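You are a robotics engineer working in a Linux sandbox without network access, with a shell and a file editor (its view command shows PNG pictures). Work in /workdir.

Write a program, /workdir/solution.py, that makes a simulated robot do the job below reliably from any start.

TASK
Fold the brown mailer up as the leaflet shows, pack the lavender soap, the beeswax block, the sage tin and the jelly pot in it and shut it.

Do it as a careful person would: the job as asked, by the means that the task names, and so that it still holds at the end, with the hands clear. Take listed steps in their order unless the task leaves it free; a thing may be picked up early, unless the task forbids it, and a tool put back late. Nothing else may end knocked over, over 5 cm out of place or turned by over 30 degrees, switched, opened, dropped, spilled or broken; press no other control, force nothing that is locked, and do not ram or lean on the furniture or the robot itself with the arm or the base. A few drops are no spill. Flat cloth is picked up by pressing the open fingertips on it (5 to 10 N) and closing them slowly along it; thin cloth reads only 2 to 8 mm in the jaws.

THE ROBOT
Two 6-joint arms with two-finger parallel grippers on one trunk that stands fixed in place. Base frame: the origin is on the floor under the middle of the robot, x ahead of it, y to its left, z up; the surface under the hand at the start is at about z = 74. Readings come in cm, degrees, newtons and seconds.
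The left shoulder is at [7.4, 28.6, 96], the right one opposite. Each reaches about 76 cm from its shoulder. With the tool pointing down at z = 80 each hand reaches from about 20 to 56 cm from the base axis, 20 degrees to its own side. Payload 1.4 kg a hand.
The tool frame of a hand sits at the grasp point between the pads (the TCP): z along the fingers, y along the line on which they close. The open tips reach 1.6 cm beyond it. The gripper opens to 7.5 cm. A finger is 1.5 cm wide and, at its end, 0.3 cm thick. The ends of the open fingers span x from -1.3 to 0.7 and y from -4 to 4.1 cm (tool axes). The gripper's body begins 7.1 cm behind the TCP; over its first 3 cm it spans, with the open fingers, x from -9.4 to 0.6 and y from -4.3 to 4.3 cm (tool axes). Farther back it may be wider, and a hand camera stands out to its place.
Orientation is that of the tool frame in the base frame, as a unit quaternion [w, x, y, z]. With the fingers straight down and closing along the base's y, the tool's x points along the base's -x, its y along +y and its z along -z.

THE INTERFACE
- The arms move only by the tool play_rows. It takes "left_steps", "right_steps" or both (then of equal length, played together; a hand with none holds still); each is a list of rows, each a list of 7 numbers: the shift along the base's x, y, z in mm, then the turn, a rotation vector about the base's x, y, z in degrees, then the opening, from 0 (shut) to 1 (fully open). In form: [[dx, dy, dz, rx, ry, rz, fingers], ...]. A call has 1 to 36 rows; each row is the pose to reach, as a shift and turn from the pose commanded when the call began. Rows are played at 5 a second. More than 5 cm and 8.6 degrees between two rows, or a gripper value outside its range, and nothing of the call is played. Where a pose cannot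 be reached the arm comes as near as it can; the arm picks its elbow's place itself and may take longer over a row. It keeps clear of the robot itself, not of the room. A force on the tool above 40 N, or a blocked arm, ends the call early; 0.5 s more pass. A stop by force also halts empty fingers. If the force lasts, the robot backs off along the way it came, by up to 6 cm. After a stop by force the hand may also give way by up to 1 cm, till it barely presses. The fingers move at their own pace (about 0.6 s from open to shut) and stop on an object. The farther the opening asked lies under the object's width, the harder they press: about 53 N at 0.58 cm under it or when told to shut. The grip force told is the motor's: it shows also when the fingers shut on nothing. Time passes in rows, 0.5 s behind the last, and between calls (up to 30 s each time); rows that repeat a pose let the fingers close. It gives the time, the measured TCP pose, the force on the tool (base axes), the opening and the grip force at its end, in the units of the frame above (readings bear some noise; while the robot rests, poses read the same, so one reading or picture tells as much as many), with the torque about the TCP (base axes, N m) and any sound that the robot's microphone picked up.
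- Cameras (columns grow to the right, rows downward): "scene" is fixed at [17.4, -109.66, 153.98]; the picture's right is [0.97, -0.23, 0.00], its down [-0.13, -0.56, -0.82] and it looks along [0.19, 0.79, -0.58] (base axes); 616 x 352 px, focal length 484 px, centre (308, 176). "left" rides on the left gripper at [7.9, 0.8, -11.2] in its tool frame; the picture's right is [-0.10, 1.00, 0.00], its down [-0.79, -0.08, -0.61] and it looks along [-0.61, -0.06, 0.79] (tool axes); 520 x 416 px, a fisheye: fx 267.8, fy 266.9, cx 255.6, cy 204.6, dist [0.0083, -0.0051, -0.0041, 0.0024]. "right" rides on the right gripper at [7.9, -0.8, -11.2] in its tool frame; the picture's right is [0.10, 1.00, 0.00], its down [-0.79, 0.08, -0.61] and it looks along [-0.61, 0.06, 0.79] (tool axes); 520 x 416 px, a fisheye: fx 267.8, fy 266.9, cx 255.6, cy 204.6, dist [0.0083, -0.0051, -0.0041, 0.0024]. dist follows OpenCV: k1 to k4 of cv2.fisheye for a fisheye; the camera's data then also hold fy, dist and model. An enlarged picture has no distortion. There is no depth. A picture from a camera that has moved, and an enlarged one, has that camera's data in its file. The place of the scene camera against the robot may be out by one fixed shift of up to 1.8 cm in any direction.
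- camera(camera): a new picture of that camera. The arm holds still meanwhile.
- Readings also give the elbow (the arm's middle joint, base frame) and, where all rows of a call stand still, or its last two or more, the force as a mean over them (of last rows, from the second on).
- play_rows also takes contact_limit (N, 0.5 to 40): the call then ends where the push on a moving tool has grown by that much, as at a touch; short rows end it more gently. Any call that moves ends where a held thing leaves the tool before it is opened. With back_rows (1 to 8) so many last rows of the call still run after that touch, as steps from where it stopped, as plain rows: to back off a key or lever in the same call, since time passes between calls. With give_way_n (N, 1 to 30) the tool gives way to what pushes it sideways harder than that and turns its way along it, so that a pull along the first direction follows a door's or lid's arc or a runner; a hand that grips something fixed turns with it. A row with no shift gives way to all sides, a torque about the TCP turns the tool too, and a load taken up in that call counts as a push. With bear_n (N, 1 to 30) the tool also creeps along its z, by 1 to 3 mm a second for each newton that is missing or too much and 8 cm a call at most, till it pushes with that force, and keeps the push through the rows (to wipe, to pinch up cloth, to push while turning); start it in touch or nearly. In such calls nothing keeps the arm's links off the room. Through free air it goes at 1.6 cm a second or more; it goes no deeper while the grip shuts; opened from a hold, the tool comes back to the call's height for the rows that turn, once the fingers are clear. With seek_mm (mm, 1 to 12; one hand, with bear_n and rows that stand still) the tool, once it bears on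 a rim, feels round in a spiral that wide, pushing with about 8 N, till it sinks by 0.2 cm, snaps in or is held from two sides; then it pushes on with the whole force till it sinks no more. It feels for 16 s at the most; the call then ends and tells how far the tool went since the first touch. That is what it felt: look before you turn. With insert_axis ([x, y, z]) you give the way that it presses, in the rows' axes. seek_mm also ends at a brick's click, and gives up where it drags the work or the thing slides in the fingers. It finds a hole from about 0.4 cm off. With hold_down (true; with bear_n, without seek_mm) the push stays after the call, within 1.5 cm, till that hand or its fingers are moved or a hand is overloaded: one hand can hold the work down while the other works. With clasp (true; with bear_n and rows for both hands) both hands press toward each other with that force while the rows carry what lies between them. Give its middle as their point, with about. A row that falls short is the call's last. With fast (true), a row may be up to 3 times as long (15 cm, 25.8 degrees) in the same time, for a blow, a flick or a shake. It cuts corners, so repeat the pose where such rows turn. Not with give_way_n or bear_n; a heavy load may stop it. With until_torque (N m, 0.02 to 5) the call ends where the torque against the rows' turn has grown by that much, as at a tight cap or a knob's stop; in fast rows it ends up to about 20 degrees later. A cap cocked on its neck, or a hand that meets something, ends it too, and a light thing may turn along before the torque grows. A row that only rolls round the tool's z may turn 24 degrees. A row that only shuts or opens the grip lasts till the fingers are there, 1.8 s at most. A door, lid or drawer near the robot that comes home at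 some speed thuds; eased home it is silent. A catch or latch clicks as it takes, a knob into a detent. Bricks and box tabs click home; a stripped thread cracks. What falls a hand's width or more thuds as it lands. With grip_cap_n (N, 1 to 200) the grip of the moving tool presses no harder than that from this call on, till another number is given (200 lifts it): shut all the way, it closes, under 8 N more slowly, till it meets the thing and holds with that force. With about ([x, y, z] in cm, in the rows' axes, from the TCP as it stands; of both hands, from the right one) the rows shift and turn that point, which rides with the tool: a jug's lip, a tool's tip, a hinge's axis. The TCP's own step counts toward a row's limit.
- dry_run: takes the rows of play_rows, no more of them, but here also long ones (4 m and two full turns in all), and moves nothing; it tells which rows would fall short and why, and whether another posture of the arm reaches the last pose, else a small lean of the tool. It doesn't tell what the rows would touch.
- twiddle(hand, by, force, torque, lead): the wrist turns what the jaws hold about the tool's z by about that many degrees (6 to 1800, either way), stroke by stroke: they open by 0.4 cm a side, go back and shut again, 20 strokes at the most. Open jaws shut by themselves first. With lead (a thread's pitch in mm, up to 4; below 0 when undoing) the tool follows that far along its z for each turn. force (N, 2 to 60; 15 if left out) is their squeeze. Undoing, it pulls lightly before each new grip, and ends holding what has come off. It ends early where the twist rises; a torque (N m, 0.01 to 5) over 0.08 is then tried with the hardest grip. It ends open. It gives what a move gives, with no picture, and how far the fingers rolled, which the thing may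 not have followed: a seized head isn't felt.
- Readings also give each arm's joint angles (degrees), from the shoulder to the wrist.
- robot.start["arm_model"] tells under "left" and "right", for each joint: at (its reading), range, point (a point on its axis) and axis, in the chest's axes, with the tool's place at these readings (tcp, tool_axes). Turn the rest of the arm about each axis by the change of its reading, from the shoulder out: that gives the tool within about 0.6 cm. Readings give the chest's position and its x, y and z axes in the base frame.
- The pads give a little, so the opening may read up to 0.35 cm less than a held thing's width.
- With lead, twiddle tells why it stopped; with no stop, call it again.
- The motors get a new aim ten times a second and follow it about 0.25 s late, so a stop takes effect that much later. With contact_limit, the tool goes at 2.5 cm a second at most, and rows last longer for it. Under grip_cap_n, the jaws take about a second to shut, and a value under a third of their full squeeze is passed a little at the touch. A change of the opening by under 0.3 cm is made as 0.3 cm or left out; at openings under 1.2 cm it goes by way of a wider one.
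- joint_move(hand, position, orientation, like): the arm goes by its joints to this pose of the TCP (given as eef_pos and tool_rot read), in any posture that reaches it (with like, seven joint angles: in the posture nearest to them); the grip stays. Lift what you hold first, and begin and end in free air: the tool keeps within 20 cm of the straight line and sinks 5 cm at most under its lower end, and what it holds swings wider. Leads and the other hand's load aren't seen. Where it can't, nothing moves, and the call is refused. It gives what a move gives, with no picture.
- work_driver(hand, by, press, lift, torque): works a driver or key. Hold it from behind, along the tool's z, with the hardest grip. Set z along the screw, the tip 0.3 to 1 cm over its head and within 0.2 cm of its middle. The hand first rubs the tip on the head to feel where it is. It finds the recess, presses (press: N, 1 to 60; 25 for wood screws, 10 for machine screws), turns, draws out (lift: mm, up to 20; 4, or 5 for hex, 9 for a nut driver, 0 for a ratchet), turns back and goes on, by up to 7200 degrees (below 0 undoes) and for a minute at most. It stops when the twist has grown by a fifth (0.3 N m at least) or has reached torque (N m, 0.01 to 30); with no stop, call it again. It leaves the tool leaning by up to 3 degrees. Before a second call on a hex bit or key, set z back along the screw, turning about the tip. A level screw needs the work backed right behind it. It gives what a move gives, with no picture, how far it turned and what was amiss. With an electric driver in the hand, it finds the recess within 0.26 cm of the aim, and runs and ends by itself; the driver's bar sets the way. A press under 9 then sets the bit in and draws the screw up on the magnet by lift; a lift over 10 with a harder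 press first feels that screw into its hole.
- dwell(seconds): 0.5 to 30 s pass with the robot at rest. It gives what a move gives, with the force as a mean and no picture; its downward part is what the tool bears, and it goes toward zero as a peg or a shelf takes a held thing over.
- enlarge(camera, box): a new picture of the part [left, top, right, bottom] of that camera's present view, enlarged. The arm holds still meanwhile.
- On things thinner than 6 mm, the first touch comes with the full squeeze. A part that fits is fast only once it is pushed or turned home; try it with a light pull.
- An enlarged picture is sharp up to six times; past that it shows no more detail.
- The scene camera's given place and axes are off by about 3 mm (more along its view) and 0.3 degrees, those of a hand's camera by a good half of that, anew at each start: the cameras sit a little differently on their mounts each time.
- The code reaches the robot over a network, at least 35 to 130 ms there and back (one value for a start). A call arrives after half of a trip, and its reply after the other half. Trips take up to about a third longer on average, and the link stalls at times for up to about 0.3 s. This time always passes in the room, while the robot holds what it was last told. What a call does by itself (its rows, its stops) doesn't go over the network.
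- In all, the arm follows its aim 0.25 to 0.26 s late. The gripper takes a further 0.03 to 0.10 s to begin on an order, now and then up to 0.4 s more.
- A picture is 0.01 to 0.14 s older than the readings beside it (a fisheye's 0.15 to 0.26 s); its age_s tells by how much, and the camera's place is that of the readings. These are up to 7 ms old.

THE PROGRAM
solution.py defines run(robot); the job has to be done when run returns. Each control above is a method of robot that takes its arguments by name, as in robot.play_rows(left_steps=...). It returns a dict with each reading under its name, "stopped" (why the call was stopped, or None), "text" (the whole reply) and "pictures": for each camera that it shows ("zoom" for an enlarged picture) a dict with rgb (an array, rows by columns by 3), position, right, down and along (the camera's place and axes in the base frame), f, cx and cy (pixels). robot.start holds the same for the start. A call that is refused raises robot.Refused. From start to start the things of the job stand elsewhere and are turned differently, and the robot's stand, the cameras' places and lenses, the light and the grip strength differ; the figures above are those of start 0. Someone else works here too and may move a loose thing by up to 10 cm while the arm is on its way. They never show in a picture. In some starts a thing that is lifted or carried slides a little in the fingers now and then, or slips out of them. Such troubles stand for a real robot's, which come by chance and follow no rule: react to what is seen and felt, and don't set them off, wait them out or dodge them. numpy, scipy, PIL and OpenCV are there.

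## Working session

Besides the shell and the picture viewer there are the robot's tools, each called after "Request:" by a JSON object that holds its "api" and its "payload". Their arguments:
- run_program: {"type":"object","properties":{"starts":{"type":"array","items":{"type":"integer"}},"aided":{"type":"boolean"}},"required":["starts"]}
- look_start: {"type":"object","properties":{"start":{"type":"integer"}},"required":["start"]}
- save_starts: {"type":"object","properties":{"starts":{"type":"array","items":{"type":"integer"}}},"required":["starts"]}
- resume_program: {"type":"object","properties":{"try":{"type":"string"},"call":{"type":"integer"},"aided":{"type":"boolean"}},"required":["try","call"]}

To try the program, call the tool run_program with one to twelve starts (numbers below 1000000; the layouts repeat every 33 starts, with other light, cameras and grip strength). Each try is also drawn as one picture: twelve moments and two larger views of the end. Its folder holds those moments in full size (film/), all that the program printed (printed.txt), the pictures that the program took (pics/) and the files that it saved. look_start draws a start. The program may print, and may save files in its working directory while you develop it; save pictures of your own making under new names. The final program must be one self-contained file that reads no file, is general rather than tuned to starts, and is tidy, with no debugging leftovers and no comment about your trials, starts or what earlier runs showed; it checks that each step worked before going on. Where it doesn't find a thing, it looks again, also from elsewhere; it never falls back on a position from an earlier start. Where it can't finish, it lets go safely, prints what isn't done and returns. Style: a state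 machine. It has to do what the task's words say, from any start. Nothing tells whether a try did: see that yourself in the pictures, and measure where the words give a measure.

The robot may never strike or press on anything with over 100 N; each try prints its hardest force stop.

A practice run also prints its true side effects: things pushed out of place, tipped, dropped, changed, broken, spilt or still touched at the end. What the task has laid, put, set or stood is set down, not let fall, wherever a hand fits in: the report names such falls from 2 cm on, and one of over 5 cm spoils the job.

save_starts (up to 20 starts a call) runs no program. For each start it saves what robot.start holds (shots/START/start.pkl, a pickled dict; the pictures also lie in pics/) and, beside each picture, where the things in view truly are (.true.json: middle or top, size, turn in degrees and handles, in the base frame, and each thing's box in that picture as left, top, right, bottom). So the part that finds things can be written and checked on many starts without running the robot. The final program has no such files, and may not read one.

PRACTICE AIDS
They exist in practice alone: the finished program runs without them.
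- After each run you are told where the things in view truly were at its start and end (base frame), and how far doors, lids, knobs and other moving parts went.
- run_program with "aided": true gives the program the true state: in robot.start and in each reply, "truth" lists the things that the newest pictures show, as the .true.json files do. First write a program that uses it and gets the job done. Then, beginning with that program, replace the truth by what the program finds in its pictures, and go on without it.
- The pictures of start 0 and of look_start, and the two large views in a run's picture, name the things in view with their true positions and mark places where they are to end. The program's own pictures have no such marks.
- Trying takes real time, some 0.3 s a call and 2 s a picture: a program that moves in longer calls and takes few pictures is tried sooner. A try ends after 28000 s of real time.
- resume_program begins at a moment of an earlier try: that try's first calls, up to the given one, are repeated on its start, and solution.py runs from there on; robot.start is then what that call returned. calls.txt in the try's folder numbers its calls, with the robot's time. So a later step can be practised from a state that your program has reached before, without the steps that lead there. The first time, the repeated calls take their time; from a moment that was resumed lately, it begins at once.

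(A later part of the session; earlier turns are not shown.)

```bash
cd /workdir/dev && cat src/j_fold.py
```

```text
# ---------------------------------------------------------------- the folds of the mailer

BENCH, FAR_BENCH = flat_pose(40.7, 0, 0), flat_pose(43.5, 0, 0)
EAR_FLICK, FLAP_FLICK = ((8.9, 15.2), 32, 40), ((-0.5, 22.87), 8, 76)
BITE = np.array([28.5, 0, 0])
STRADDLES = [(v, tilt, back) for v in (0, 1.5) for tilt in (0, -10) for back in (1, -1)]


def flap_of(side):
    return wall_of(side)[:3]


def rocked(degrees):
    """The motion of the mailer as it rocks back on the crease of its back wall."""
    return about((FLOOR_HALF[0], 0, 0), Y, degrees)


def scooping(side, tip, lean=43, width=OPEN, push=(0, 0, 0)):
    """The lower of a hand's open fingers before the front wall, with its tip at (x, z)."""
    s = SIGN[side]
    return Way(pad((tip[0], 6.5 * s, tip[1]), leaning(-15 * s, lean), heading(75 * s), X, width), width, push)


class Folder(Hands):
    """The ways in which the hands get at each fold."""

    # card that lies flat on the table

    def plan_flick(self, side, names, edge, first, to):
        """An open finger lifts the last of these panels twice: a little by friction on its cut edge, then from under that edge."""
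        crease, inwards = names[0], -SIGN[side] * Y
        stances = [(ahead, back) for ahead in (0, 8, 16, 24) for back in (-1, 1)]

        def station(lean, angle, load, thrust, shift=0):
            folds = {**dict.fromkeys(names, 9 * load), crease: angle}
            angles = {**self.belief.angles, **folds}
            tip, normal = spot_on(angles, names[-1], (edge[0], SIGN[side] * edge[1]))
            along = panel_poses(angles)[names[-1]][:3, :3] @ inwards
            lift = (load * MOMENT[crease[:-1]] - thrust * lever(angles, crease, tip, along)) / lever(angles, crease, tip, normal)
            tip = tip + 0.05 * normal + np.interp(angle, (20, 60), (0, 1.2)) * along + shift
            poses = [pad(tip, slanting(ahead, lean * inwards[1]), back * X, inwards, 3.0) for ahead, back in stances]
            return Station(poses, 3.0, thrust * along + lift * normal, folds, names, np.array([(ahead / 20) ** 2 for ahead, _ in stances]))

        off, ajar, rest = 1.2 * Z - 0.9 * inwards, rest_of(first) + 2, 0.85 * rest_of(to)
        rubbing = [(0, 0, 0, off), (0, 0, 5), (first / 2, first / (first + 6), 5), (first, 1, 4.5), (ajar, 0.1, 3), (ajar, 0, 0, -inwards)]
        lifting = ([(0, 0, 0, off), (0, 0, 3.5), (4, 0.6, 3.5)] + [(a, 1, 3) for a in stages(12, to, 15)]
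                   + [((to + rest) / 2, 0.5, 2), (rest, 0, 0), (rest, 0, 0, -2.5 * inwards)])
        return self.plan_rigid(side, [station(6.5, *mark) for mark in rubbing] + [station(25, *mark) for mark in lifting])

    def seat(self, side, way):
        """Sets a fingertip on the table beside a cut edge and slides it against that."""
        inwards = -SIGN[side] * Y
        beside = shifted(way.T, -0.9 * inwards)
        self.go({side: [shifted(beside, -0.5 * Z), Way(beside, None, -6 * Z)]}, speed=0.5)
        self.felt(side, TABLE)
        self.go({side: [Way(way.T, None, way.push + 3 * inwards - 6 * Z), Way(way.T, None, way.push - 5 * Z)]}, speed=0.5, leading=0)

    def flick(self, side, names, edge, first, to):
        course = self.prepare([(partial(self.plan_flick, side, names, edge, first, to), FLOOR_SPOTS)], 28)
        self.seat(side, course.ways[1])
        self.shove(side, course.ways[2:4], speed=0.8)
        self.robot.dwell(seconds=8)
        self.shove(side, course.ways[4:7], speed=0.6)
        self.seat(side, course.ways[7])
        self.shove(side, course.ways[8:], speed=0.9)
        self.belief.expect(names[0], self.creased(names[0], to), 9)
        self.belief.loosen(names[1:], 2.5)
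        self.belief.nudged(0.3, 1)

    def plan_pry(self, side):
        """The lower of the open fingers slides in under the raised back ear and on under the back wall, and lifts that by its edge."""
        s = SIGN[side]
        stances = [(lean, yaw, roll) for lean in (64, 60) for yaw in (8, 15, 22, 29, 36) for roll in (0.75, 0.5, 0.25, 0)]
        dislike = np.array([(64 - lean) / 20 + ((yaw - 15) / 20) ** 2 + (0.75 - roll) ** 2 for lean, yaw, roll in stances])
        spare = ('back', 'lid', 'backear' + SUFFIX[side], 'wing' + SUFFIX[side])

        def station(v, z, angle=0, force=0):
            tip, wall, poses = np.array([11.1, v * s, z]), panel_poses({'back': angle})['back'], []
            for lean, yaw, roll in stances:
                along = leaning(-90 * s, lean) + np.tan(np.radians(yaw)) * X
                edge = tip + along * (9.5 - v) * s / along[1]
                T = about(edge, -Y, roll * angle) @ pad(tip, along, -X, Z, 5.0)
                poses.append(shifted(T, apply(wall, edge * (1, 1, 0)) - edge + z * Z) if angle else T)
            return Station(poses, 5.0, force * (wall[:3, 2] - 0.25 * s * Y), {'back': angle}, spare, dislike)

        sliding = (18, 3), (16.5, 0.7), (15.3, 0.2), (14, 0.2), (11, 0.4), (9.8, 0.7), (6.6, 0.7)
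        lifting = (7, 1.0, 25, 6), (7, 1.5 + min(self.attempts['back'] / 2, 1), 40, 7)
        leaving = (7.5, 0.3, 22), (12, 2), (17.5, 2)
        return self.plan_rigid(side, [station(*mark) for mark in sliding + lifting + leaving])

    def pry(self, side):
        far_ear = [(u, -v * SIGN[side], CARD) for u in (8.5, 10) for v in (11, 12.5)]
        course = self.prepare([(partial(self.plan_pry, side), far_ear)])
        self.go({side: course.ways[1]}, speed=1.2)
        self.settle([side])
        self.watch(side)
        self.busy.add(side)
        self.go({side: course.ways[2:7]}, speed=0.6)
        self.go({side: self.here(side)}, leading=0)
        self.belief.loosen(['backear' + SUFFIX[side]], 8)
        self.belief.nudged(0.5, 2)
        self.hold(self.plan_hold(course, FLOOR_SPOTS, 28), 28, lying=False)
        self.belief.expect('back', self.creased('back', 42), 8)
        extra = 1.0
        for way in course.ways[7:9]:
            for _ in range(3):
                self.shove(side, [Way(way.T, None, extra * way.push)], speed=0.7)
                lag = apply(way.T, TIP * Z)[2] - self.tip(side)[2]
                extra = np.clip(extra + 0.35 * lag, 0.3, 1.6)
                if lag < 0.35:
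                    break
        self.robot.dwell(seconds=5)
        self.shove(side, course.ways[9:])
        self.busy.discard(side)
        self.attempts['back'] += 1
        self.belief.nudged(0.7, 3)

    def plan_haul(self, side, places):
        s, steps = SIGN[side], [{}] * len(places)
        if side in self.locked:
            return self.plan_twist(side, 'outer' + SUFFIX[side], [(u, 15.2 * s) for u in (-3.6, -2, 0)], s * np.arange(270, 320, 7), steps, places)
        return self.plan_twist(side, 'wing' + SUFFIX[side], [(19.8, 12.4 * s), (17.8, 12.2 * s)], s * np.arange(200, 290, 7), steps, places)

    def haul(self, goal):
        """Pinches a wing of the raised lid, or a finished side wall, and takes the mailer to a place on the table."""
        self.let_go()
        places = [blend(self.belief.box, goal, s) for s in (0.33, 0.67, 1)]
        course = min((self.plan_haul(side, places) for side in SIDES), key=lambda course: course.cost)
        side = course.side
        self.retire(OTHER[side])
        self.approach(course)
        self.seize(course)
        T = self.here(side)
        self.move({side: [shifted(place @ T, 0.5 * Z) for place in [self.belief.box] + places] + [goal @ T]}, speed=1.2)
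        self.settle([side], 0.3)
        self.belief.box = goal
        self.belief.forget_place(1.0, 3.0)
        self.belief.loosen(['back', course.panel], 2.5)
        self.release(side)
        self.watch(side)
        self.inspect(side, 'back')

    def plan_drape(self, side):
        sag = max(self.belief.angles['back'] - 70, 0)
        low = rocked(np.clip(sag - 7, 0, 12))
        edge = apply(low @ rocked(-sag), spot_on(self.belief.angles, 'front', (-12.38, 0))[0])
        high = shifted(low, (5.5 - edge[2]) * Z)
        return self.plan_haul(OTHER[side], [self.belief.box @ high, self.belief.box @ low]), high, low

    def drape_front(self, side):
        """The other hand lifts the mailer by a wing, and lowers its front wall on the finger that this one slips under it."""
        other, (course, high, low) = OTHER[side], self.plan_drape(side)
        self.approach(course)
        self.seize(course)
        T = self.here(other)
        self.go({other: high @ T}, speed=1.0)
        self.go({side: scooping(side, (-9.2, 1.5))}, speed=0.8)
        self.settle([side], 0.2, 2)
        self.go({other: low @ T}, speed=0.8)
        self.release(other, 10)
        self.belief.loosen(['back', course.panel], 7)

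    def scoop_front(self, side):
        """A finger gets under the front wall and, as the other hand presses the floor down, raises it."""
        s, other, depth = SIGN[side], OTHER[side], 1.9 + 0.4 * min(self.attempts['scoop'], 2)
        self.attempts['scoop'] += 1

        def raising(angle):
            point, towards = spot_on({'front': angle}, 'front', (depth - 12.38, 0))
            if angle < 47:
                point = spot_on({'front': angle}, 'front', (-12.38, 0))[0] + np.interp(angle, (20, 47), (3, depth)) * leaning(0, 43)
                towards = unit(towards + 0.4 * X)
            return scooping(side, point[::2], np.interp(angle, (60, 140), (43, 48)), np.interp(angle, (25, 50), (6, depth + 1)),
                            self.spring('front', angle) / 4.7 * towards)

        self.let_go()
        self.arrive(side, scooping(side, (-15.5, 3.5), 40))
        self.go({side: scooping(side, (-15, 1.5), 40)}, speed=1.0)
        self.busy.add(side)
        if self.belief.angles['front'] < 24:
            self.drape_front(side)
        T = hand((0.8, -3.8 * s, CARD + 0.25), slanting(3, 21 * s), heading(-110 * s))
        self.cloud = np.vstack([self.cloud] + [self.mailer(spare=['floor'], place=self.belief.box @ rocked(tilt)) for tilt in (8, 16, 24)])
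        self.bring(other, Way(shifted(T, (-4, -4 * s, 8)), 0))
        self.mind()
        self.go({other: shifted(T, (-0.5, 0, 3.5))}, speed=1.5)
        self.settle([other], 0.3)
        self.go({other: T}, speed=0.7)
        self.go({other: Way(T, None, -12 * Z)}, speed=0.7)
        self.bear_down(other, 28)
        self.belief.box = self.belief.box @ flat_pose(0.9, 0, -4.5 * s, 0)
        self.belief.nudged(1.0, 4)
        self.belief.expect('front', 16 + 0.7 * self.belief.angles['front'], 8)
        self.belief.expect('back', 75, 7)
        self.glance(side)
        self.shove(side, [raising(a) for a in (30, 40, 50, 60, 75, 90, 105, 115, 125)], speed=0.8)
        self.robot.dwell(seconds=5)
        self.shove(side, [raising(a) for a in (105, 85, 70, 55)])
        self.reach_for(side, shifted(self.meant(side), (-2.5, 0, 3)))
        self.busy.discard(side)
        self.belief.expect('front', self.creased('front', 115), 12)
        self.belief.nudged(1.3, 6)
        self.let_go()

    # the side walls

    def rolling(self, side, raised, rolled, force, reach=4.3, slack=0.0):
        """The inner finger on a side flap that is raised and rolled by these angles."""
        s, (outer, top, inner) = SIGN[side], flap_of(side)
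        folds = {outer: raised, top: min(0.75 * rolled, 90), inner: rolled - min(0.75 * rolled, 90)}
        lean = np.interp(raised + rolled, (40, 106, 178), (35, 28, 0)) if rolled < 85 else 1.3 * (90 - raised)
        width = (np.interp(rolled, (55, 72, 88, 105, 120, 180), (0, 3, 6.8, 6.2, 5.1, 0.9)) + slack) * (max(raised, rolled) > 85)
        T = panel_poses(folds)[inner]
        push = force * (T[:3, 2] - s * T[:3, 1] * np.interp(raised + rolled, (150, 200), (0.4, 0)))
        poses = np.array([pad(apply(T, (u, s * (16.81 + reach), -0.15)) - s * slack / 2 * Y, slanting(ahead, -lean * s), -X, s * Y, min(width, OPEN))
                          for u in (-1.5, -0.5, 0.5) for ahead in (16, 22, 28, 34, 40)])
        if rolled >= 85 and raised < 90:
            poses, push = drawn_back(poses, np.interp(raised, (70, 90), (1.6, 0.4))), force * panel_poses(folds)[outer][:3, 2]
        return Station(poses, min(width, OPEN), push, folds, wall_of(side))

    def plan_roll(self, side):
        """The inner finger leads the flap over the ears; the outer one then comes down outside, and the two squeeze."""
        raised, top, inner = (self.belief.angles[name] for name in flap_of(side))
        rolled = np.clip(top + inner, 4, 165)
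        if rolled < 85:
            stations = [self.rolling(side, raised - 14, rolled, 0, reach=8), self.rolling(side, raised - 8, rolled, 0)]
        else:
            stations = [self.rolling(side, raised, rolled, 0, slack=1.5) for _ in range(2)]
            stations[0].poses = drawn_back(stations[0].poses, 7.0)
        stations += [self.rolling(side, (raised + 85) / 2, rolled + 4, 1.5), self.rolling(side, 88, rolled + 14, 3)]
        stations += [self.rolling(side, 90, a, np.interp(a, (35, 80, 105, 150, 180), (4, 5, 4, 4, 0)))
                     for a in (35, 55, 72, 88, 105, 120, 135, 150, 165, 180) if a > rolled + 14]
        return self.plan_rigid(side, stations)

    def squeeze(self, side, T):
        """Closes a rolled wall; if its tabs stick on the floor, the fingers take hold anew, lower down, and lift as they close."""
        self.grip(side, 0)
        for lift in (4, 8, 12, 16):
            if self.arms[side].width > 1.2:
                self.go({side: Way(shifted(T, -0.7 * Z), 2.8)}, speed=0.8, hold=3)
                self.go({side: Way(shifted(T, -0.7 * Z), 1.5, lift * Z)}, speed=0.8)
                self.go({side: Way(shifted(T, -0.7 * Z), 0, lift * Z)}, hold=6)

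    def roll(self, side):
        """Rolls a side wall over the ears, squeezes it and drags its tabs down till they click."""
        course = self.prepare([(partial(self.plan_roll, side), spots) for spots in (self.side_spots(OTHER[side], 4.7), FLOOR_SPOTS)], 22)
        clicks = self.clicks
        self.shove(side, course.ways[1:], speed=0.8)
        self.busy.add(side)
        self.squeeze(side, course.ways[-1].T)
        for push in (0, 12, 18, 24):
            if self.clicks == clicks:
                self.go({side: Way(course.ways[-1].T, 0, -push * Z)}, speed=0.8, hold=5, grip_cap_n=9)
        self.go({side: course.ways[-1].T})
        self.grip(side, 3.0)
        self.go({side: shifted(self.meant(side), 7.5 * Z)}, speed=1.5, grip_cap_n=200)
        self.busy.discard(side)

    def sprang_open(self, side):
        """Looks whether a side wall has come unrolled."""
        outer, top, inner = flap_of(side)
        for name, angle, spread in ((outer, 48, 6), (top, 30, 2), (inner, 35, 25)):
            self.belief.expect(name, angle, spread)
        return self.inspect(side, outer) < 75

    def press(self, side, spot, force, dwell=0):
        poses = touching(np.array(spot), -Z, UPRIGHT)
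        course = self.plan_rigid(side, [Station(shifted(poses, 3 * Z), dislike=3 * (1 + poses[:, 2, 2])), Station(poses, push=-force * Z, spare=['lid'] * (dwell > 0))],
                                 others=self.balls(OTHER[side]))
        above, down = course.ways
        self.approach(course)
        self.go({side: [down.T, down]}, speed=0.7, hold=2)
        if dwell:
            self.robot.dwell(seconds=dwell)
        self.go({side: [down.T, above]})

    def press_home(self, side):
        """Presses on the top of a rolled wall."""
        for name in flap_of(side):
            self.belief.expect(name, 90, 2.5)
        self.press(side, (0.7, 9.35 * SIGN[side], RIM + 0.1), 19)

    # the lid

    def turn_wing(self, side, to=120):
        """Pinches a wing of the lid and turns it in."""
        s, wing = SIGN[side], 'wing' + SUFFIX[side]
        first = self.belief.angles[wing]
        steps = [{wing: a} for a in stages(first, to, 30)[1:]] + [{wing: 0.6 * to}]
        course = self.prepare([(partial(self.plan_twist, side, wing, [(20.3, 12.4 * s)], s * np.arange(220, 280, 10), steps),
                                self.side_spots(OTHER[side]))])
        self.seize(course)
        self.twist(course, [{wing: a} for a in stages(first, to, 12)])
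        self.robot.dwell(seconds=5)
        self.twist(course, [{wing: a} for a in stages(to, 0.6 * to, 12)])
        self.release(side)
        self.belief.expect(wing, self.creased(wing, to), 9)
        self.belief.nudged(0.3, 1)

    def plan_tuck(self, side, to):
        lid = 80 - self.belief.angles['back']
        steps = [{'lid': lid, 'tuck': a} for a in (to / 3, to * 2 / 3, to)] + [{'tuck': 0.55 * to}]
        course = self.plan_twist(side, 'tuck', [(27.6, 5.0 * SIGN[side])], SIGN[side] * np.arange(180, 260, 10), steps)
        course.lid, course.to = lid, to
        return course

    def turn_tuck(self):
        """Pinches the tuck flap and turns it towards the tray; gives the hand that did."""
        course = self.prepare([(partial(self.plan_tuck, side, to), self.side_spots(OTHER[side])) for to in (90, 80) for side in self.free_first()])
        first, lid, to = self.belief.angles, course.lid, course.to
        self.seize(course)
        self.twist(course, [{'lid': first['lid'] + min(2 * s, 1) * (lid - first['lid']), 'tuck': first['tuck'] + s * (to - first['tuck'])}
                            for s in np.linspace(0, 1, 8)])
        self.robot.dwell(seconds=15)
        self.twist(course, [{'lid': lid, 'tuck': 0.8 * to}, {'tuck': 0.55 * to}])
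        self.release(course.side)
        self.belief.expect('tuck', self.creased('tuck', to, True), 6)
        self.belief.loosen(['lid'], 3)
        return course.side

    def plan_reopen(self, side):
        def station(lid, force=0.0, off=0.0):
            angles = {**self.belief.angles, 'lid': lid}
            edge = spot_on(angles, 'tuck', (29.85, 2 * SIGN[side]))[0]
            poses = touching(edge - off * X, X, UPRIGHT) @ pose(p=1.5 * Z)
            return Station(poses, 0, force * X, {'lid': lid}, ['tuck'], 4 * (UPRIGHT[:, 0, 2] - 0.55) ** 2 + UPRIGHT[:, 0, 0] ** 2)

        lid = self.belief.angles['lid']
        return self.plan_rigid(side, [station(lid, off=2.5)] + [station(a, 2.5) for a in stages(lid, -28, 15)] + [station(5, off=2.5)])

    def reopen(self):
        """Pushes a lid that hangs over the tray back by the edge of its tuck flap; gives the hand that did."""
        course = self.prepare([(partial(self.plan_reopen, side), self.side_spots(OTHER[side])) for side in self.free_first()])
        self.shove(course.side, course.ways[1:-1])
        self.robot.dwell(seconds=10)
        self.shove(course.side, course.ways[-1:])
        self.belief.expect('lid', 0, 9)
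        return course.side

    def straddling(self, side, lid, tuck, gape=0.0, bite=BITE, narrowest=0.0):
        """Open fingers across the ridge between lid and tuck flap: one at a point of the flap, the other gape cm above the lid."""
        folds = {'lid': lid, 'tuck': tuck}
        angles = {**self.belief.angles, **folds}
        low, (high, downwards) = apply(panel_poses(angles)['tuck'], bite), spot_on(angles, 'lid', (20.5, 0))
        levers = np.array([[lever(angles, crease, low, axis) for axis in (X, Z)] for crease in folds])
        push = np.linalg.solve(levers, [self.spring(crease, angle) for crease, angle in folds.items()]) @ (X, Z)
        if gape < 0.5:
            push = 2.6 * downwards + np.interp(lid, (35, 65), (4.5, 3)) * np.cross(downwards, Y)
        lean = max(lid + tuck / 2 - 92, np.interp(tuck, (50, 116), (20, 1)))
        width = np.clip(((low - high) @ downwards + gape) / (turn(Y, -lean)[:, 0] @ -downwards), narrowest, OPEN)
        poses = [pad(low + v * SIGN[side] * Y, turn(Y, -lean) @ turn(X, tilt * SIGN[side]) @ -Z, back * Y, X, width) for v, tilt, back in STRADDLES]
        return Station(poses, width, push, folds, ('lid', 'tuck'))

    def lid_pressing(self, side, lid, lean, width, force):
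        folds = {'lid': lid, 'tuck': 180 - lid}
        high = spot_on({**self.belief.angles, **folds}, 'lid', (20.7, 0))[0]
        poses = [pad(high + v * SIGN[side] * Y, turn(Y, -lean) @ turn(X, tilt * SIGN[side]) @ -Z, back * Y, -X, width) for v, tilt, back in STRADDLES]
        return Station(poses, width, -force * Z, folds, ('lid', 'tuck'))

    def plan_shut(self, side):
        lid, tuck = self.belief.angles['lid'], self.belief.angles['tuck']
        marks = [(lid + s ** 0.7 * (25 - lid), tuck + s * (112 - tuck), 1.5 - 0.9 * s ** 4) for s in np.linspace(0.2, 1, 5)]
        marks += [(a, 117, 0) for a in (29, 38, 46, 53, 59, 65, 71)]
        before = [self.straddling(side, lid, tuck, 1.5) for _ in range(2)]
        for station, off in zip(before, (4.0, 0.8)):
            station.poses, station.push = shifted(station.poses, off * Z), 0 * Z
        pressing = [self.lid_pressing(side, *mark) for mark in ((77, 14, 5.7, 5), (84, 0, 6.3, 6), (92, 0, 6.3, 9), (72, 0, 6.3, 0))]
        course = self.plan_rigid(side, before + [self.straddling(side, *mark) for mark in marks] + pressing)
        course.marks = marks
        return course

    def post_watcher(self, course):
        """The idle hand goes to where it sees the tuck flap from the front and the side."""
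        side = OTHER[course.side]
        sight = unit([0.55, -0.65 * SIGN[side], -0.5])
        station = Station(viewing(np.array([-3, 2 * SIGN[side], 11]), 29), dislike=8 * (1 - ATTITUDES @ SIGHT @ sight))
        self.approach(self.plan_rigid(side, [station], others=self.swept(course), cloud=self.wake(course)))

    def steer(self, course, lid, tuck, gape):
        """Moves the straddling hand, with the card where it lies on the fingers, towards these folds; the other hand sees what came of it."""
        side, poses = course.side, panel_poses(self.belief.angles)
        low, high = sorted(apply(self.here(side), [(0, s * self.arms[side].width / 2, TIP) for s in (-1, 1)]), key=lambda tip: tip[0])
        bite = np.clip(apply(inverse(poses['tuck']), low), (26.9, 0, -0.6), (28.9, 0, 0.6)) if course.touching else BITE
        if not gape:
            course.lead = poses['lid'][:3, 2] * (poses['lid'][:3, 2] @ course.lead)
            lid = min(lid, np.degrees(np.arccos((bite[0] - 24) / 12)))
            if course.touching == 2:
                gape = np.clip(-apply(inverse(poses['lid']), high)[2] - 0.1, -0.7, 0.4)
            course.touching = 2
        else:
            course.touching = 1
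        # The wings may stop a flap that is folded under; closing the fingers further would then squeeze the ridge out of them.
        narrowest = self.arms[side].grip * (self.belief.angles['tuck'] > 110)
        way = self.straddling(side, lid, tuck, gape, bite, narrowest).way(course.picks[0])
        self.shove(side, [Way(shifted(way.T, course.lead), way.grip, way.push)], speed=0.8)
        course.lead = np.clip(course.lead + 0.7 * (apply(way.T, TIP * Z) - self.tip(side)) * (1, 0, 1), -1.8, 1.8)
        self.belief.expect('lid', lid, 7)
        self.belief.expect('tuck', tuck, 9)
        self.belief.nudged(0.5, 1.5)
        self.digest(self.shoot(OTHER[side]))
        self.digest(self.shoot(side))

    def shut_lid(self):
        """One open hand folds the tuck flap under, leads it in behind the front wall and presses the lid home."""
        self.let_go()
        course = min((self.plan_shut(side) for side in SIDES), key=lambda course: course.cost)
        side = course.side
        self.post_watcher(course)
        self.belief.loosen(['lid', 'tuck'], 2)
        self.approach(course)
        planned, course = course, self.plan_shut(side)
        course.picks, course.lead, course.touching = planned.picks, 0 * Z, 0
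        self.go({side: course.stations[1].way(course.picks[0])}, speed=1.2)
        self.settle([side], 0.25, 2)
        self.busy.add(side)
        for lid, tuck, gape in course.marks:
            for _ in range(3):
                self.steer(course, lid, tuck, gape)
                if tuck < 110 or lid > 62 or self.belief.angles['tuck'] > 109:
                    break
            else:
                self.belief.expect('lid', 0.6 * self.belief.angles['lid'], 8)
                self.belief.expect('tuck', rest_of(tuck), 8)
                raise Trouble('the tuck flap does not fold under')
        *pressing, above = [station.way(course.picks[0]) for station in course.stations[-4:]]
        self.shove(side, pressing, speed=0.6)
        self.robot.dwell(seconds=30)
        self.shove(side, [Way(pressing[-1].T), above], speed=0.6)
        self.busy.discard(side)
        self.belief.expect('tuck', 90, 2)
        self.belief.expect('lid', 90, 5)
        self.belief.nudged(1.0, 3)
        return side

    def press_lid(self):
        self.retire('right')
        self.press('left', (-2.5, 0, RIM), 12, 30)
        self.belief.expect('lid', 90, 5)
        return 'left'
```

```bash
cd /workdir/dev && awk '/start52/{p=1} /start53/{p=0} p' /tmp/b092.txt | cut -c1-230 | head -40; echo; awk '/start61/{p=1} /start62/{p=0} p' /tmp/b092.txt | cut -c1-230 | head -40
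```

```text
== 092_start52
#0 survey | BOX 40.9 -0.1 12
#14 clear | POT [44.7 -36.2 75.9]
#35 clear | BLOCK [47.2 35.7 75.]
#61 back_wall flick:r | beR 8
#83 back_wall pry:r | back 19 beR 15
#124 back_wall bend:back | back 42 wL 7
#149 back_wall bend:back | back 70 beR 6(b15)
#169 back_wall bend:back | back 92 beL -24 beR -24
#184 front_wall haul scoop_front:r | BOX 43.7 -0.6 5 front 70 back 78
#229 front_wall haul bend:front | BOX 41.9 -0.9 5 front 88 feL -12 feR -12(b-6)
#268 ears bend:feR | front 74 feR 90
#293 ears bend:beR | back 82
#308 ears bend:beR !! #308 NoR the hands find no room @ choose<prepare<bend<crease | 
#308 recover | 
#319 ears bend:feL | front 79 feL 98
#341 ears bend:beL | back 78 beL 94(b91)
#351 ears bend:beR !! #351 NoR the hands find no room @ choose<prepare<bend<crease | 
#351 recover | 
#362 ears bend:beR !! #364 NoR the hands find no room @ choose<prepare<bend<crease | 
END #364 cpu 86 real 1339

== 092_start61
#0 survey | BOX 32.5 0.7 -16
#14 clear | BLOCK [44. 35.8 75.]
#36 back_wall flick:l | beL 17
#58 back_wall pry:l | back 26
#96 back_wall bend:back | back 45
#118 back_wall bend:back | back 70 beL 8
#142 back_wall bend:back | back 88 beL -9 beR -14
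#157 front_wall haul scoop_front:r | BOX 44.3 -0.7 20 front 54 back 80
#207 front_wall haul bend:front | BOX 42.4 -0.4 5 front 88 feL -13 feR -13(b-6)
#245 ears bend:feL | front 78 feL 92
#270 ears bend:beL | back 73 beL 88
#282 ears bend:feR | feR 100
#304 ears bend:beR | back 65
#320 ears bend:beR !! #320 NoR the hands find no room @ choose<prepare<bend<crease | 
#320 recover | 
#331 ears haul bend:beR !! #332 NoR the hands find no room @ choose<prepare<bend<crease | 
#332 recover | 
#343 ears haul bend:beR !! #344 NoR the hands find no room @ choose<prepare<bend<crease | 
END #344 cpu 80 real 1281
```

```bash
cd /workdir/dev && cat s.sh; ./s.sh 092 52 169 184 200 | head -30; echo; ./s.sh 092 52 293 309 200 | head -30; echo; ./s.sh 092 61 304 321 200 | head -30
```

```text
#!/bin/bash
# detailed trace: s.sh run start from to
awk -v a=$3 -v b=$4 '{ if (match($0,/#[0-9]+/)) n=substr($0,RSTART+1,RLENGTH-1)+0; if (n>=a && n<=b && $1!="STATE") print }' /workdir/runs/$(printf %03d $((10#$1)))_start$2/say.txt | cut -c1-${5:-200} | head -70
   #169 look l 0.67 [40.9  0.4] 12.7 back 71~1(70) wingL 7~1(7) backearR 15~1(6)
   #174 look l 0.68 [41.   0.4] 12.6 backearR 15~1(6)
#175 bend<crease l[12.6 8.2 7.1] lag[0.1 0. -0.2] F[-4 0 0] w0.0 | 
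#176 bend l[0. 8.1 5.4] lag[-0.8 -0.2 -0.7] F[2 3 8] w0.0 | backearR -6 backearL -5
#177 bend l[-0.2 7.9 4.9] lag[-1.1 -0. -1.4] F[2 4 11] w0.0 | backearR -12 backearL -12
#180 bend l[10.9 8.1 8.] lag[-0. 0.1 0.] F[-3 -1 1] w0.0 | backearL -24 backearR -24 back 92
#181 reach_for<bend l[11.1 17.5 9.] lag[-0.2 -0. -0.3] F[-4 -2 0] w0.0 | 
   #182 look l 0.7 [41.   0.7] 13.0 back 93~1(?) lid 1~3(?) backearL -24~1(-24) wingL 7~6(7) backearR -22~2(-24)
   #184 look l 0.87 [40.9  0.5] 13.1 back 93~1(92) lid 0~1(2) wingL 8~1(7)
#169 back_wall bend:back | back 92 beL -24 beR -24
#184 front_wall haul scoop_front:r | BOX 43.7 -0.6 5 front 70 back 78
   plan plan_twist<plan_haul<< l 0.0 0s (-4 -54 c109) (-4 -54 c109) [ 8.2 15.4 13.9]
   plan plan_twist<plan_haul<< r inf 0s (-10 20 c-93) (-10 20 c-93) [  9.4 -13.7  17.1]

   #293 look r 0.88 [41.9 -0.5] 5.6 front 71~1(74) frontearR 90~2(90)
   #298 look r 0.95 [42.  -0.5] 5.8 
#299 bend<crease r[9.9 -13.3 1.7] lag[-0. 0.5 0.2] F[-6 0 2] w0.0 | backearR -43 back 82
#300 bend r[4.7 -6. 3.4] lag[-0.8 0. -0.6] F[-1 -1 2] w0.0 | backearR -25
#302 bend r[3.4 -11.2 3.1] lag[-0.2 0. -0.2] F[-3 1 2] w0.0 | 
#303 reach_for<bend r[2.4 -14.6 4.6] lag[0. 0. 0.3] F[-1 0 0] w0.0 | 
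   #304 look r 0.77 [41.9 -0.6] 5.7 back 82~1(82) backearR 92~7(-25)
   #306 look r 0.88 [42.  -0.6] 5.5 backearR -25~2(?)
   #308 look r 0.85 [42.  -0.6] 5.4 backearR -24~1(-25)
#293 ears bend:beR | back 82
   plan plan_push<choose<bend r 3.2 1s (14 59 c175) (42 55 c144) [  9.4 -16.    4.4]
#308 ears bend:beR !! #308 NoR the hands find no room @ choose<prepare<bend<crease | 
#308 recover | 
   plan plan_push<choose<bend l 0.5 1s (28 -11 c96) (0 -50 c105) [-11.   13.4   5.1]
   plan plan_hold<choose<bend r 0.5 1s (17 10 c178) (17 10 c178) [-1.9 -2.7  0.5]

   #304 look r 0.68 [42.2 -0.4] 4.6 frontearR 99~2(100)
   #308 look r 0.92 [42.3 -0.6] 4.8 
#309 bend<crease r[10.5 -14.3 3.3] lag[-0.9 1.3 -1.5] F[-3 -3 3] w0.0 | BOX 42.6 -0.2 7 t0 backearR -7
#310 bend r[5.1 -6. 3.6] lag[-0.8 0.1 -0.6] F[-1 -1 2] w0.0 | backearR -10 back 65
#312 bend r[3.7 -11.5 3.5] lag[-0.1 0.2 -0.1] F[-2 1 2] w0.0 | 
#313 reach_for<bend r[2.7 -14.6 4.9] lag[0.1 -0. 0.5] F[0 1 -2] w0.0 | 
   #314 look r 0.84 [42.5 -0.4] 6.6 back 65~1(?) backearR 92~7(-10)
   #316 look r 0.72 [42.6 -0.4] 6.4 backearR 22~10(?)
   #318 look r 0.74 [42.6 -0.4] 6.5 backearR -9~1(-10)
   #320 look r 0.62 [42.6 -0.4] 6.4 backearR -8~1(-10)
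#304 ears bend:beR | back 65
   plan plan_push<choose<bend r 3.2 1s (14 59 c-173) (42 55 c-179) [  9.2 -16.7   3.5]
#320 ears bend:beR !! #320 NoR the hands find no room @ choose<prepare<bend<crease | 
#320 recover | 
   plan plan_twist<plan_haul<< l inf 0s (-24 -21 c-83) (-24 -21 c-83) [13.5 13.7 15.8]
   plan plan_twist<plan_haul<< r inf 0s (-23 21 c-98) (-23 21 c-98) [ 13.3 -13.7  15.9]
   plan plan_push<choose<bend r 3.8 1s (14 59 c-173) (42 55 c-179) [  9.4 -16.6   3.4]
```

```bash
cd /workdir/dev && awk '/start53/{p=1} /start55/{p=0} p' /tmp/b092.txt | cut -c1-200 | head -40; echo; awk '/start59/{p=1} /start60/{p=0} p' /tmp/b092.txt | cut -c1-200 | head -40
```

```text
== 092_start53
#0 survey | BOX 38.3 -3.9 10
#16 clear | BLOCK [45.2 35.5 75.]
#38 clear | TIN [54.4 38.6 75.2]
#62 back_wall flick:l | beL 12
#88 back_wall pry:l | back 21
#124 back_wall bend:back | back 42
#148 back_wall bend:back | back 72
#166 back_wall bend:back | back 91 beL -24 beR -24
#179 front_wall haul scoop_front:r | BOX 44.3 -0.9 6 front 65 back 77
#234 front_wall haul bend:front | BOX 41.4 -0.5 1 front 87 feL -11(b-6) feR -11(b-6)
#269 ears bend:feL | front 75 feL 89
#292 ears bend:beL | beL 89
#304 ears bend:feR | feR 95
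#328 ears bend:beR | back 72 beR 91
#340 side_walls flick:r | oR 33
#354 side_walls bend:front | front 88
#373 side_walls bend:back | BOX 40.5 -0.4 -2 back 92(b95) beR 91(b100)
#396 side_walls roll:r | back 92(b83) oR 52 tR 35(b72) iR 70(b34) feR 90(b93) beR 89(b99) wR 9(b0)
#416 side_walls bend:back | tR 35(b71) iR 70(b34) beR 88(b98)
#427 side_walls roll:r | tR 35(b30) iR 71(b76) beR 89(b98)
#446 side_walls roll:r | tR 35(b30) iR 71(b77) beR 90(b98)
END #462 cpu 113 real 1740

== 092_start59
#0 survey | BOX 42.7 3.5 -28
#16 clear | BLOCK [45.3 32.7 75.]
#41 clear | SOAP [44. -41.5 75.2]
#70 back_wall flick:r | beR 18
#92 back_wall pry:r | back 18
#129 back_wall bend:back | back 41
#150 back_wall bend:back | back 70 beR 12
#170 back_wall bend:back | back 91 beL -23 beR -22
#182 front_wall haul scoop_front:l | BOX 46.1 0.7 -13 front 55(b58) back 80(b76)
#232 front_wall haul bend:front | BOX 42.0 0.4 -3 front 87 feL -10 feR -10
#266 ears bend:feL | front 76(b72) feL 89(b92)
#289 ears bend:beL | beL 88
#304 ears bend:feR | feR 95
#325 ears bend:beR | back 73 beR 94
#340 side_walls flick:r | oR 32
#357 side_walls bend:front | front 88
#381 side_walls bend:back | back 92
#405 side_walls roll:r !! #414 Tro the right hand was stopped @ shove<dev_shove<roll | oR 92(b32) tR 23(b2) iR 11(b2) feR 118(b95) beR 99(b93)
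#414 recover | BOX 43.0 5.5 -15 back 78 oR 50 tR 10 iR 1 feR 95 beR 94 wR 7(b-1)
#425 side_walls bend:back | back 78(b93) tR 10(b17) iR 1(b-5)
#443 side_walls roll:r | oR 62(b58) tR 49(b30) iR 0(b29) wR 38(b7)
#463 side_walls bend:back | oR 54(b58) tR 49(b30) iR 0(b29) wR 38(b7)
#488 side_walls bend:front !! #489 Tro the right hand cannot get out of the way @ retire<bring<arrive<hold<prepare<bend | tR 49(b30) iR 0(b29) wR 38(b7)
#489 recover | tR 48(b27) iR 0(b26) wR 26(b20)
#501 side_walls bend:back | BOX 43.3 5.1 -18 tR 46(b27) iR 0(b26) wR 26(b19)
#523 side_walls roll:r | tR 46(b30) iR 68(b35) feR 89(b96) beR 90(b98) wR 19
#554 side_walls bend:front | back 83 tR 46(b30) iR 68(b35) feR 89(b96) beR 90(b98)
#575 side_walls bend:back | back 83(b91) tR 47(b30) iR 69(b84) feR 89(b96) beR 88(b98)
END #596 cpu 163 real 2017
```

```bash
cd /workdir/dev && grep -E "^==|bend:back|roll:" /tmp/b092.txt | cut -c1-150 | awk '/==/{printf "\n%s ",$2; next} {sub(/^#[0-9]+ /,""); sub(/back_wall /,"B"); sub(/side_walls /,"S"); printf "[%s] ", substr($0,1,60)}' | cut -c1-520; echo; sed -n 1,60p off.py
```

```text
092_start51 [Bbend:back | back 42] [Bbend:back | back 71 beR 12] [Bbend:back | back 88 beL -13 beR -6] [Sbend:back | back 89] [Sroll:r=2 press_home:r | oR 90 tR 89 iR 90 feR 90] [Sroll:l=2 press_home:l | BOX 41.0 0.8 -6 oL 90 tL 84(b90) iL] 
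092_start52 [Bbend:back | back 42 wL 7] [Bbend:back | back 70 beR 6(b15)] [Bbend:back | back 92 beL -24 beR -24] 
092_start53 [Bbend:back | back 42] [Bbend:back | back 72] [Bbend:back | back 91 beL -24 beR -24] [Sbend:back | BOX 40.5 -0.4 -2 back 92(b95) beR 91(b100)] [Sroll:r | back 92(b83) oR 52 tR 35(b72) iR 70(b34) feR 90(b9] [Sbend:back | tR 35(b71) iR 70(b34) beR 88(b98)] [Sroll:r | tR 35(b30) iR 71(b76) beR 89(b98)] [Sroll:r | tR 35(b30) iR 71(b77) beR 90(b98)] 
092_start55 [Bbend:back | back 42] [Bbend:back | back 72] [Bbend:back | back 88 beL -14(b-6) beR -8] [Sbend:back | back 89] [Sroll:r=2 press_home:r | oR 90 tR 94(b90) iR 86(b90) feR 90 ] [Sroll:l=2 press_home:l | oL 90 tL 80(b90) iL 100(b90)] 
092_start57 [Bbend:back | back 42 wR 5] [Bbend:back | BOX 32.3 -7.3 -18 back 69 beL 7(b12)] [Bbend:back | back 88(b93) lid 2(b-5) beL -13(b-6) beR -14] [Sbend:back | back 89(b92)] [Sroll:r=2 press_home:r | oR 90 tR 92 iR 87(b90) feR 90] [Sroll:l=2 press_home:l | oL 90 tL 94(b90) iL 86(b90)] 
092_start59 [Bbend:back | back 41] [Bbend:back | back 70 beR 12] [Bbend:back | back 91 beL -23 beR -22] [Sbend:back | back 92] [Sroll:r !! #414 Tro the right hand was stopped @ shove<dev_s] [Sbend:back | back 78(b93) tR 10(b17) iR 1(b-5)] [Sroll:r | oR 62(b58) tR 49(b30) iR 0(b29) wR 38(b7)] [Sbend:back | oR 54(b58) tR 49(b30) iR 0(b29) wR 38(b7)] [Sbend:back | BOX 43.3 5.1 -18 tR 46(b27) iR 0(b26) wR 26(b19] [Sroll:r | tR 46(b30) iR 68(b35) feR 89(b96) beR 90(b98) wR 1] [Sbend:back | back 83(b91) tR 47(b30) iR 69(
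092_start60 [Bbend:back | back 42] [Bbend:back | back 68 beL 8(b17)] [Bbend:back | back 88 beL -8(b-3) beR -14] [Sbend:back | back 89] [Sroll:r=2 press_home:r | oR 90 tR 94(b90) iR 86(b90) feR 90] [Sroll:l=2 press_home:l | oL 90 tL 80(b90) iL 99(b90) beL 90] 
092_start61 [Bbend:back | back 45] [Bbend:back | back 70 beL 8] [Bbend:back | back 88 beL -9 beR -14] 
092_start62 [Bbend:back | back 42] [Bbend:back | back 69 beR 8(b15)] [Bbend:back | back 85 beL -7 beR -2] [Sbend:back | back 85] [Sroll:l=2 press_home:l | oL 90 tL 93 iL 86(b90) feL 90] [Sroll:r | oR 90(b54) tR 49(b30) iR 65(b82) beR 90(b86)] [Sroll:r=2 press_home:r | tR 87(b90) iR 92] 
092_start63 [Bbend:back | back 43] [Bbend:back | back 71 beL 8(b15)] [Bbend:back | back 89 beL -13 beR -16] [Sbend:back | back 89] [Sroll:r=2 press_home:r | oR 90 tR 94(b90) iR 86(b90) feR 90 ] [Sroll:l=2 press_home:l | oL 90 tL 80(b90) iL 99(b90) beL 90] 
092_start64 [Bbend:back | back 42] [Bbend:back | back 73 beR 9] [Bbend:back | back 91 beL -23 beR -22] [Sbend:back | back 92] [Sroll:l=2 press_home:l | oL 90 tL 93 iL 86(b90) feL 90] [Sroll:r=2 press_home:r | oR 90 tR 85(b90) iR 95(b90) beR 90] 
092_start65 [Bbend:back | back 41 wL 7] [Bbend:back | back 73 beL 10] [Bbend:back | back 91 beL -21 beR -22(b-19)] [Sbend:back | BOX 41.0 -0.2 0 back 92] [Sroll:r=2 press_home:r | oR 90 tR 94(b90) iR 86(b90) feR 90] [Sroll:l=2 press_home:l | BOX 41.3 -1.1 -1 oL 90 tL 80(b90) i] 

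from lib import *
import base64,zlib,time
for f in ('x_base.py','x_t.py'): exec(open(f).read())
np.set_printoptions(precision=1,suppress=True,linewidth=200)
VERBOSE=[False]
def say(*a):
    if VERBOSE[0]: print(*a)
def offline(k,tag,cls=None):
    d,n,last=pickle.load(open(rundir(k)+'/state_%s.pkl'%tag,'rb')); b=object.__new__(cls or Hands); b.__dict__.update({k: load_obj(v) for k, v in d.items()})
    if not hasattr(b,'cloud'): b.cloud=np.array([[200.,0,0]]); b.holder=None; b.most=dict.fromkeys(NAMES,0.); b.keep=.66
    return b
def explain(b,c,**kw):
    for st,i in zip(c.stations,c.picks):
        Q,room=b.belief.postures(c.side,b.belief.box@st.poses[i:i+1]); C,r=arm_balls(b.belief,c.side,Q,st.grip); need=room_needed(st.grip,len(r))
        f=np.minimum(cKDTree(b.mailer(st.folds,st.spare)).query(C[0])[0]-.14,C[0,:,2]-TABLE)-r; k=np.argmin(np.where(need>0,f/np.maximum(need,.01),99))
        br=b.arms[c.side].braced(Q,b.belief.box[:3,:3]@st.push); C2=np.concatenate([C,arm_balls(b.belief,c.side,br,st.grip)[0]],1); r2=np.r_[r,r]
        print('   ',*['%s %d'%(a,x) for a,x in st.folds.items() if abs(x-b.belief.angles[a])>3],describe(st.poses[i]),'q',Q[0].round().astype(int),'room %d'%room[0],'free %.1f/%.1f at'%(f[k],need[k]),apply(inverse(b.belief.box),C[0,k]),'plate %.1f'%room_to_plate(C2,r2)[0],'arm %.1f'%room_between(C2,r2,kw['others'])[0] if 'others' in kw else '','dis %.1f cost %.1f'%(st.dislike[i],b.awkwardness(c.side,st,wanted=np.arange(len(st.poses))==i,**kw)[i]))
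def table(b,c,labels,**kw):
    C=np.array([b.awkwardness(c.side,st,**kw) for st in c.stations]).T
    R=np.array([b.belief.postures(c.side,b.belief.box@st.poses)[1] for st in c.stations]).T
    for l,row,r in zip(labels,C,R):
        if np.isfinite(row).sum()>=len(row)//2-1: print(l,' '.join('%5.1f'%x if np.isfinite(x) else ('  j%2d'%min(-q,99) if q<=3 else '  hit') for x,q in zip(row,r)))
class Fake:
    def __init__(s,i): s.start=load_start(i); s.n=0; s.last=s.start
def fresh(i,cls=None):
    b=(cls or Hands)(Fake(i)); T=start_truth(i); b.belief.box=true_box(T); b.things=make_things()
    for g in b.things:
        t=T.get(g.name)
        if t: g.pose=flat_pose(*t['centre'][:2],t['yaw'])
    return b
def load(run,tag):
    d,n,last=pickle.load(open(glob.glob('/workdir/runs/%s/state_%s.pkl'%(run,tag))[0],'rb')); b=object.__new__(Job); b.__dict__.update({k: load_obj(v) for k, v in d.items()}); return b
def free(b):
    for g in b.things: g.pose=None
    b.far_end=b.mailer()[:,0].max(); b.mind()
def put(b,side,T,width=0):
    a=b.arms[side]; a.q=b.posture(side,b.belief.box@T); a.aim=a.q.copy(); a.push=np.zeros(3); a.width=a.grip=width
def draw_thing(im,view,camera,g,P,k,col):
    for p in view.project(apply(inverse(camera)@P,g.edges[:,0])): cv2.circle(im,tuple((p*k).astype(int)),1,col,-1)
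def render(b,side,angles=None,extra=None,k=1.0):
    v=b.lenses[side]; cam=b.here(side)@b.mounts[side]; poses=panel_poses(angles or b.belief.angles); im=np.full((v.height,v.width,3),230,np.uint8)
    yy,xx=np.mgrid[0:v.height:2,0:v.width:2]; rays=v.rays(np.c_[xx.ravel(),yy.ravel()]); w,d=first_hit(poses,cam[:3,3],apply(cam,rays))
    col=np.array([[60,110,170]])*np.array([.55+.45*abs(poses[n][:3,2]@unit([.3,.5,.8])) for n in NAMES])[:,None]; col[NAMES.index('tuck')]=(60,160,60)
    c=np.where(w[:,None]<0,230,col[w])
    for h in SIDES:
        B=hand_balls(b.arms[h].width)[0]; C=apply(inverse(cam)@b.here(h),B[:,:3])
        for p,r in zip(C,B[:,3]):
            t=rays@p; hit=(p@p-t*t<r*r)&(t<d)&(t>3); c[hit]=50
    return cv2.resize(c.reshape(*yy.shape,3).astype(np.uint8),None,fx=2*k,fy=2*k)
```

```bash
cd /workdir/dev && cat rl.py; cat lg.py | head -40
```

```text
exec(open('off.py').read())
for a in sys.argv[1:]:
    run,S,x,y=a.split(':'); A={}; h='left' if S=='L' else 'right'; M=None
    print('==',a)
    for e in load_log('/workdir/runs/'+run):
        m,t=truth_of(e['r']); A.update(t); M=m or M
        if int(x)<=e['n']<=int(y) and e['name']=='play_rows' and h+'_steps' in e['kw']:
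            o,t,i=[A[k+S] for k in ('outer','top','inner')]; p=apply(panel_poses({'outerL':o,'topL':t,'innerL':i})['innerL'],(3,23.17,.14))
            B=flat_pose(*M['centre'][:2],M['yaw']+90); tcp=apply(inverse(B),e['r'][h+'_eef_pos'])
            if o>40: print(e['n'],len(e['kw'][h+'_steps']),'oti %d %d %d'%(o,t,i),'tab %.1f %.1f'%(p[1],p[2]),'e %d %d'%(A['frontear'+S],A['backear'+S]),'w %d %d l %d w %d'%(A['front'],A['back'],A['lid'],A['wing'+S]),'box %.1f %.1f %d t%d'%(*M['centre'][:2],M['yaw']+90,M['tilt']),'tcp',np.round(tcp,1),'g',e['r'].get(h+'_width'),np.round(e['r'].get(h+'_force')),'click'*('click' in e['r']['text']))
from lib import *
import sys,re
L=load_log('/workdir/runs/'+sys.argv[1]); a,b=map(int,sys.argv[2:4]); h=sys.argv[4]
for e in L:
    if a<=e['n']<=b and e['name']!='camera':
        r=e['r']; st=e['kw'].get(h+'_steps')
        print(e['n'],e['name'],st and (len(st),np.round(st[-1][:6]).astype(int).tolist()),r.get(h+'_eef_pos'),np.round(r.get(h+'_joint angles',[])).astype(int).tolist(),r.get('stopped') or '',*[l[:200] for l in r['text'].split('\n') if not re.match(r'(left|right)_|time|chest',l)])
```

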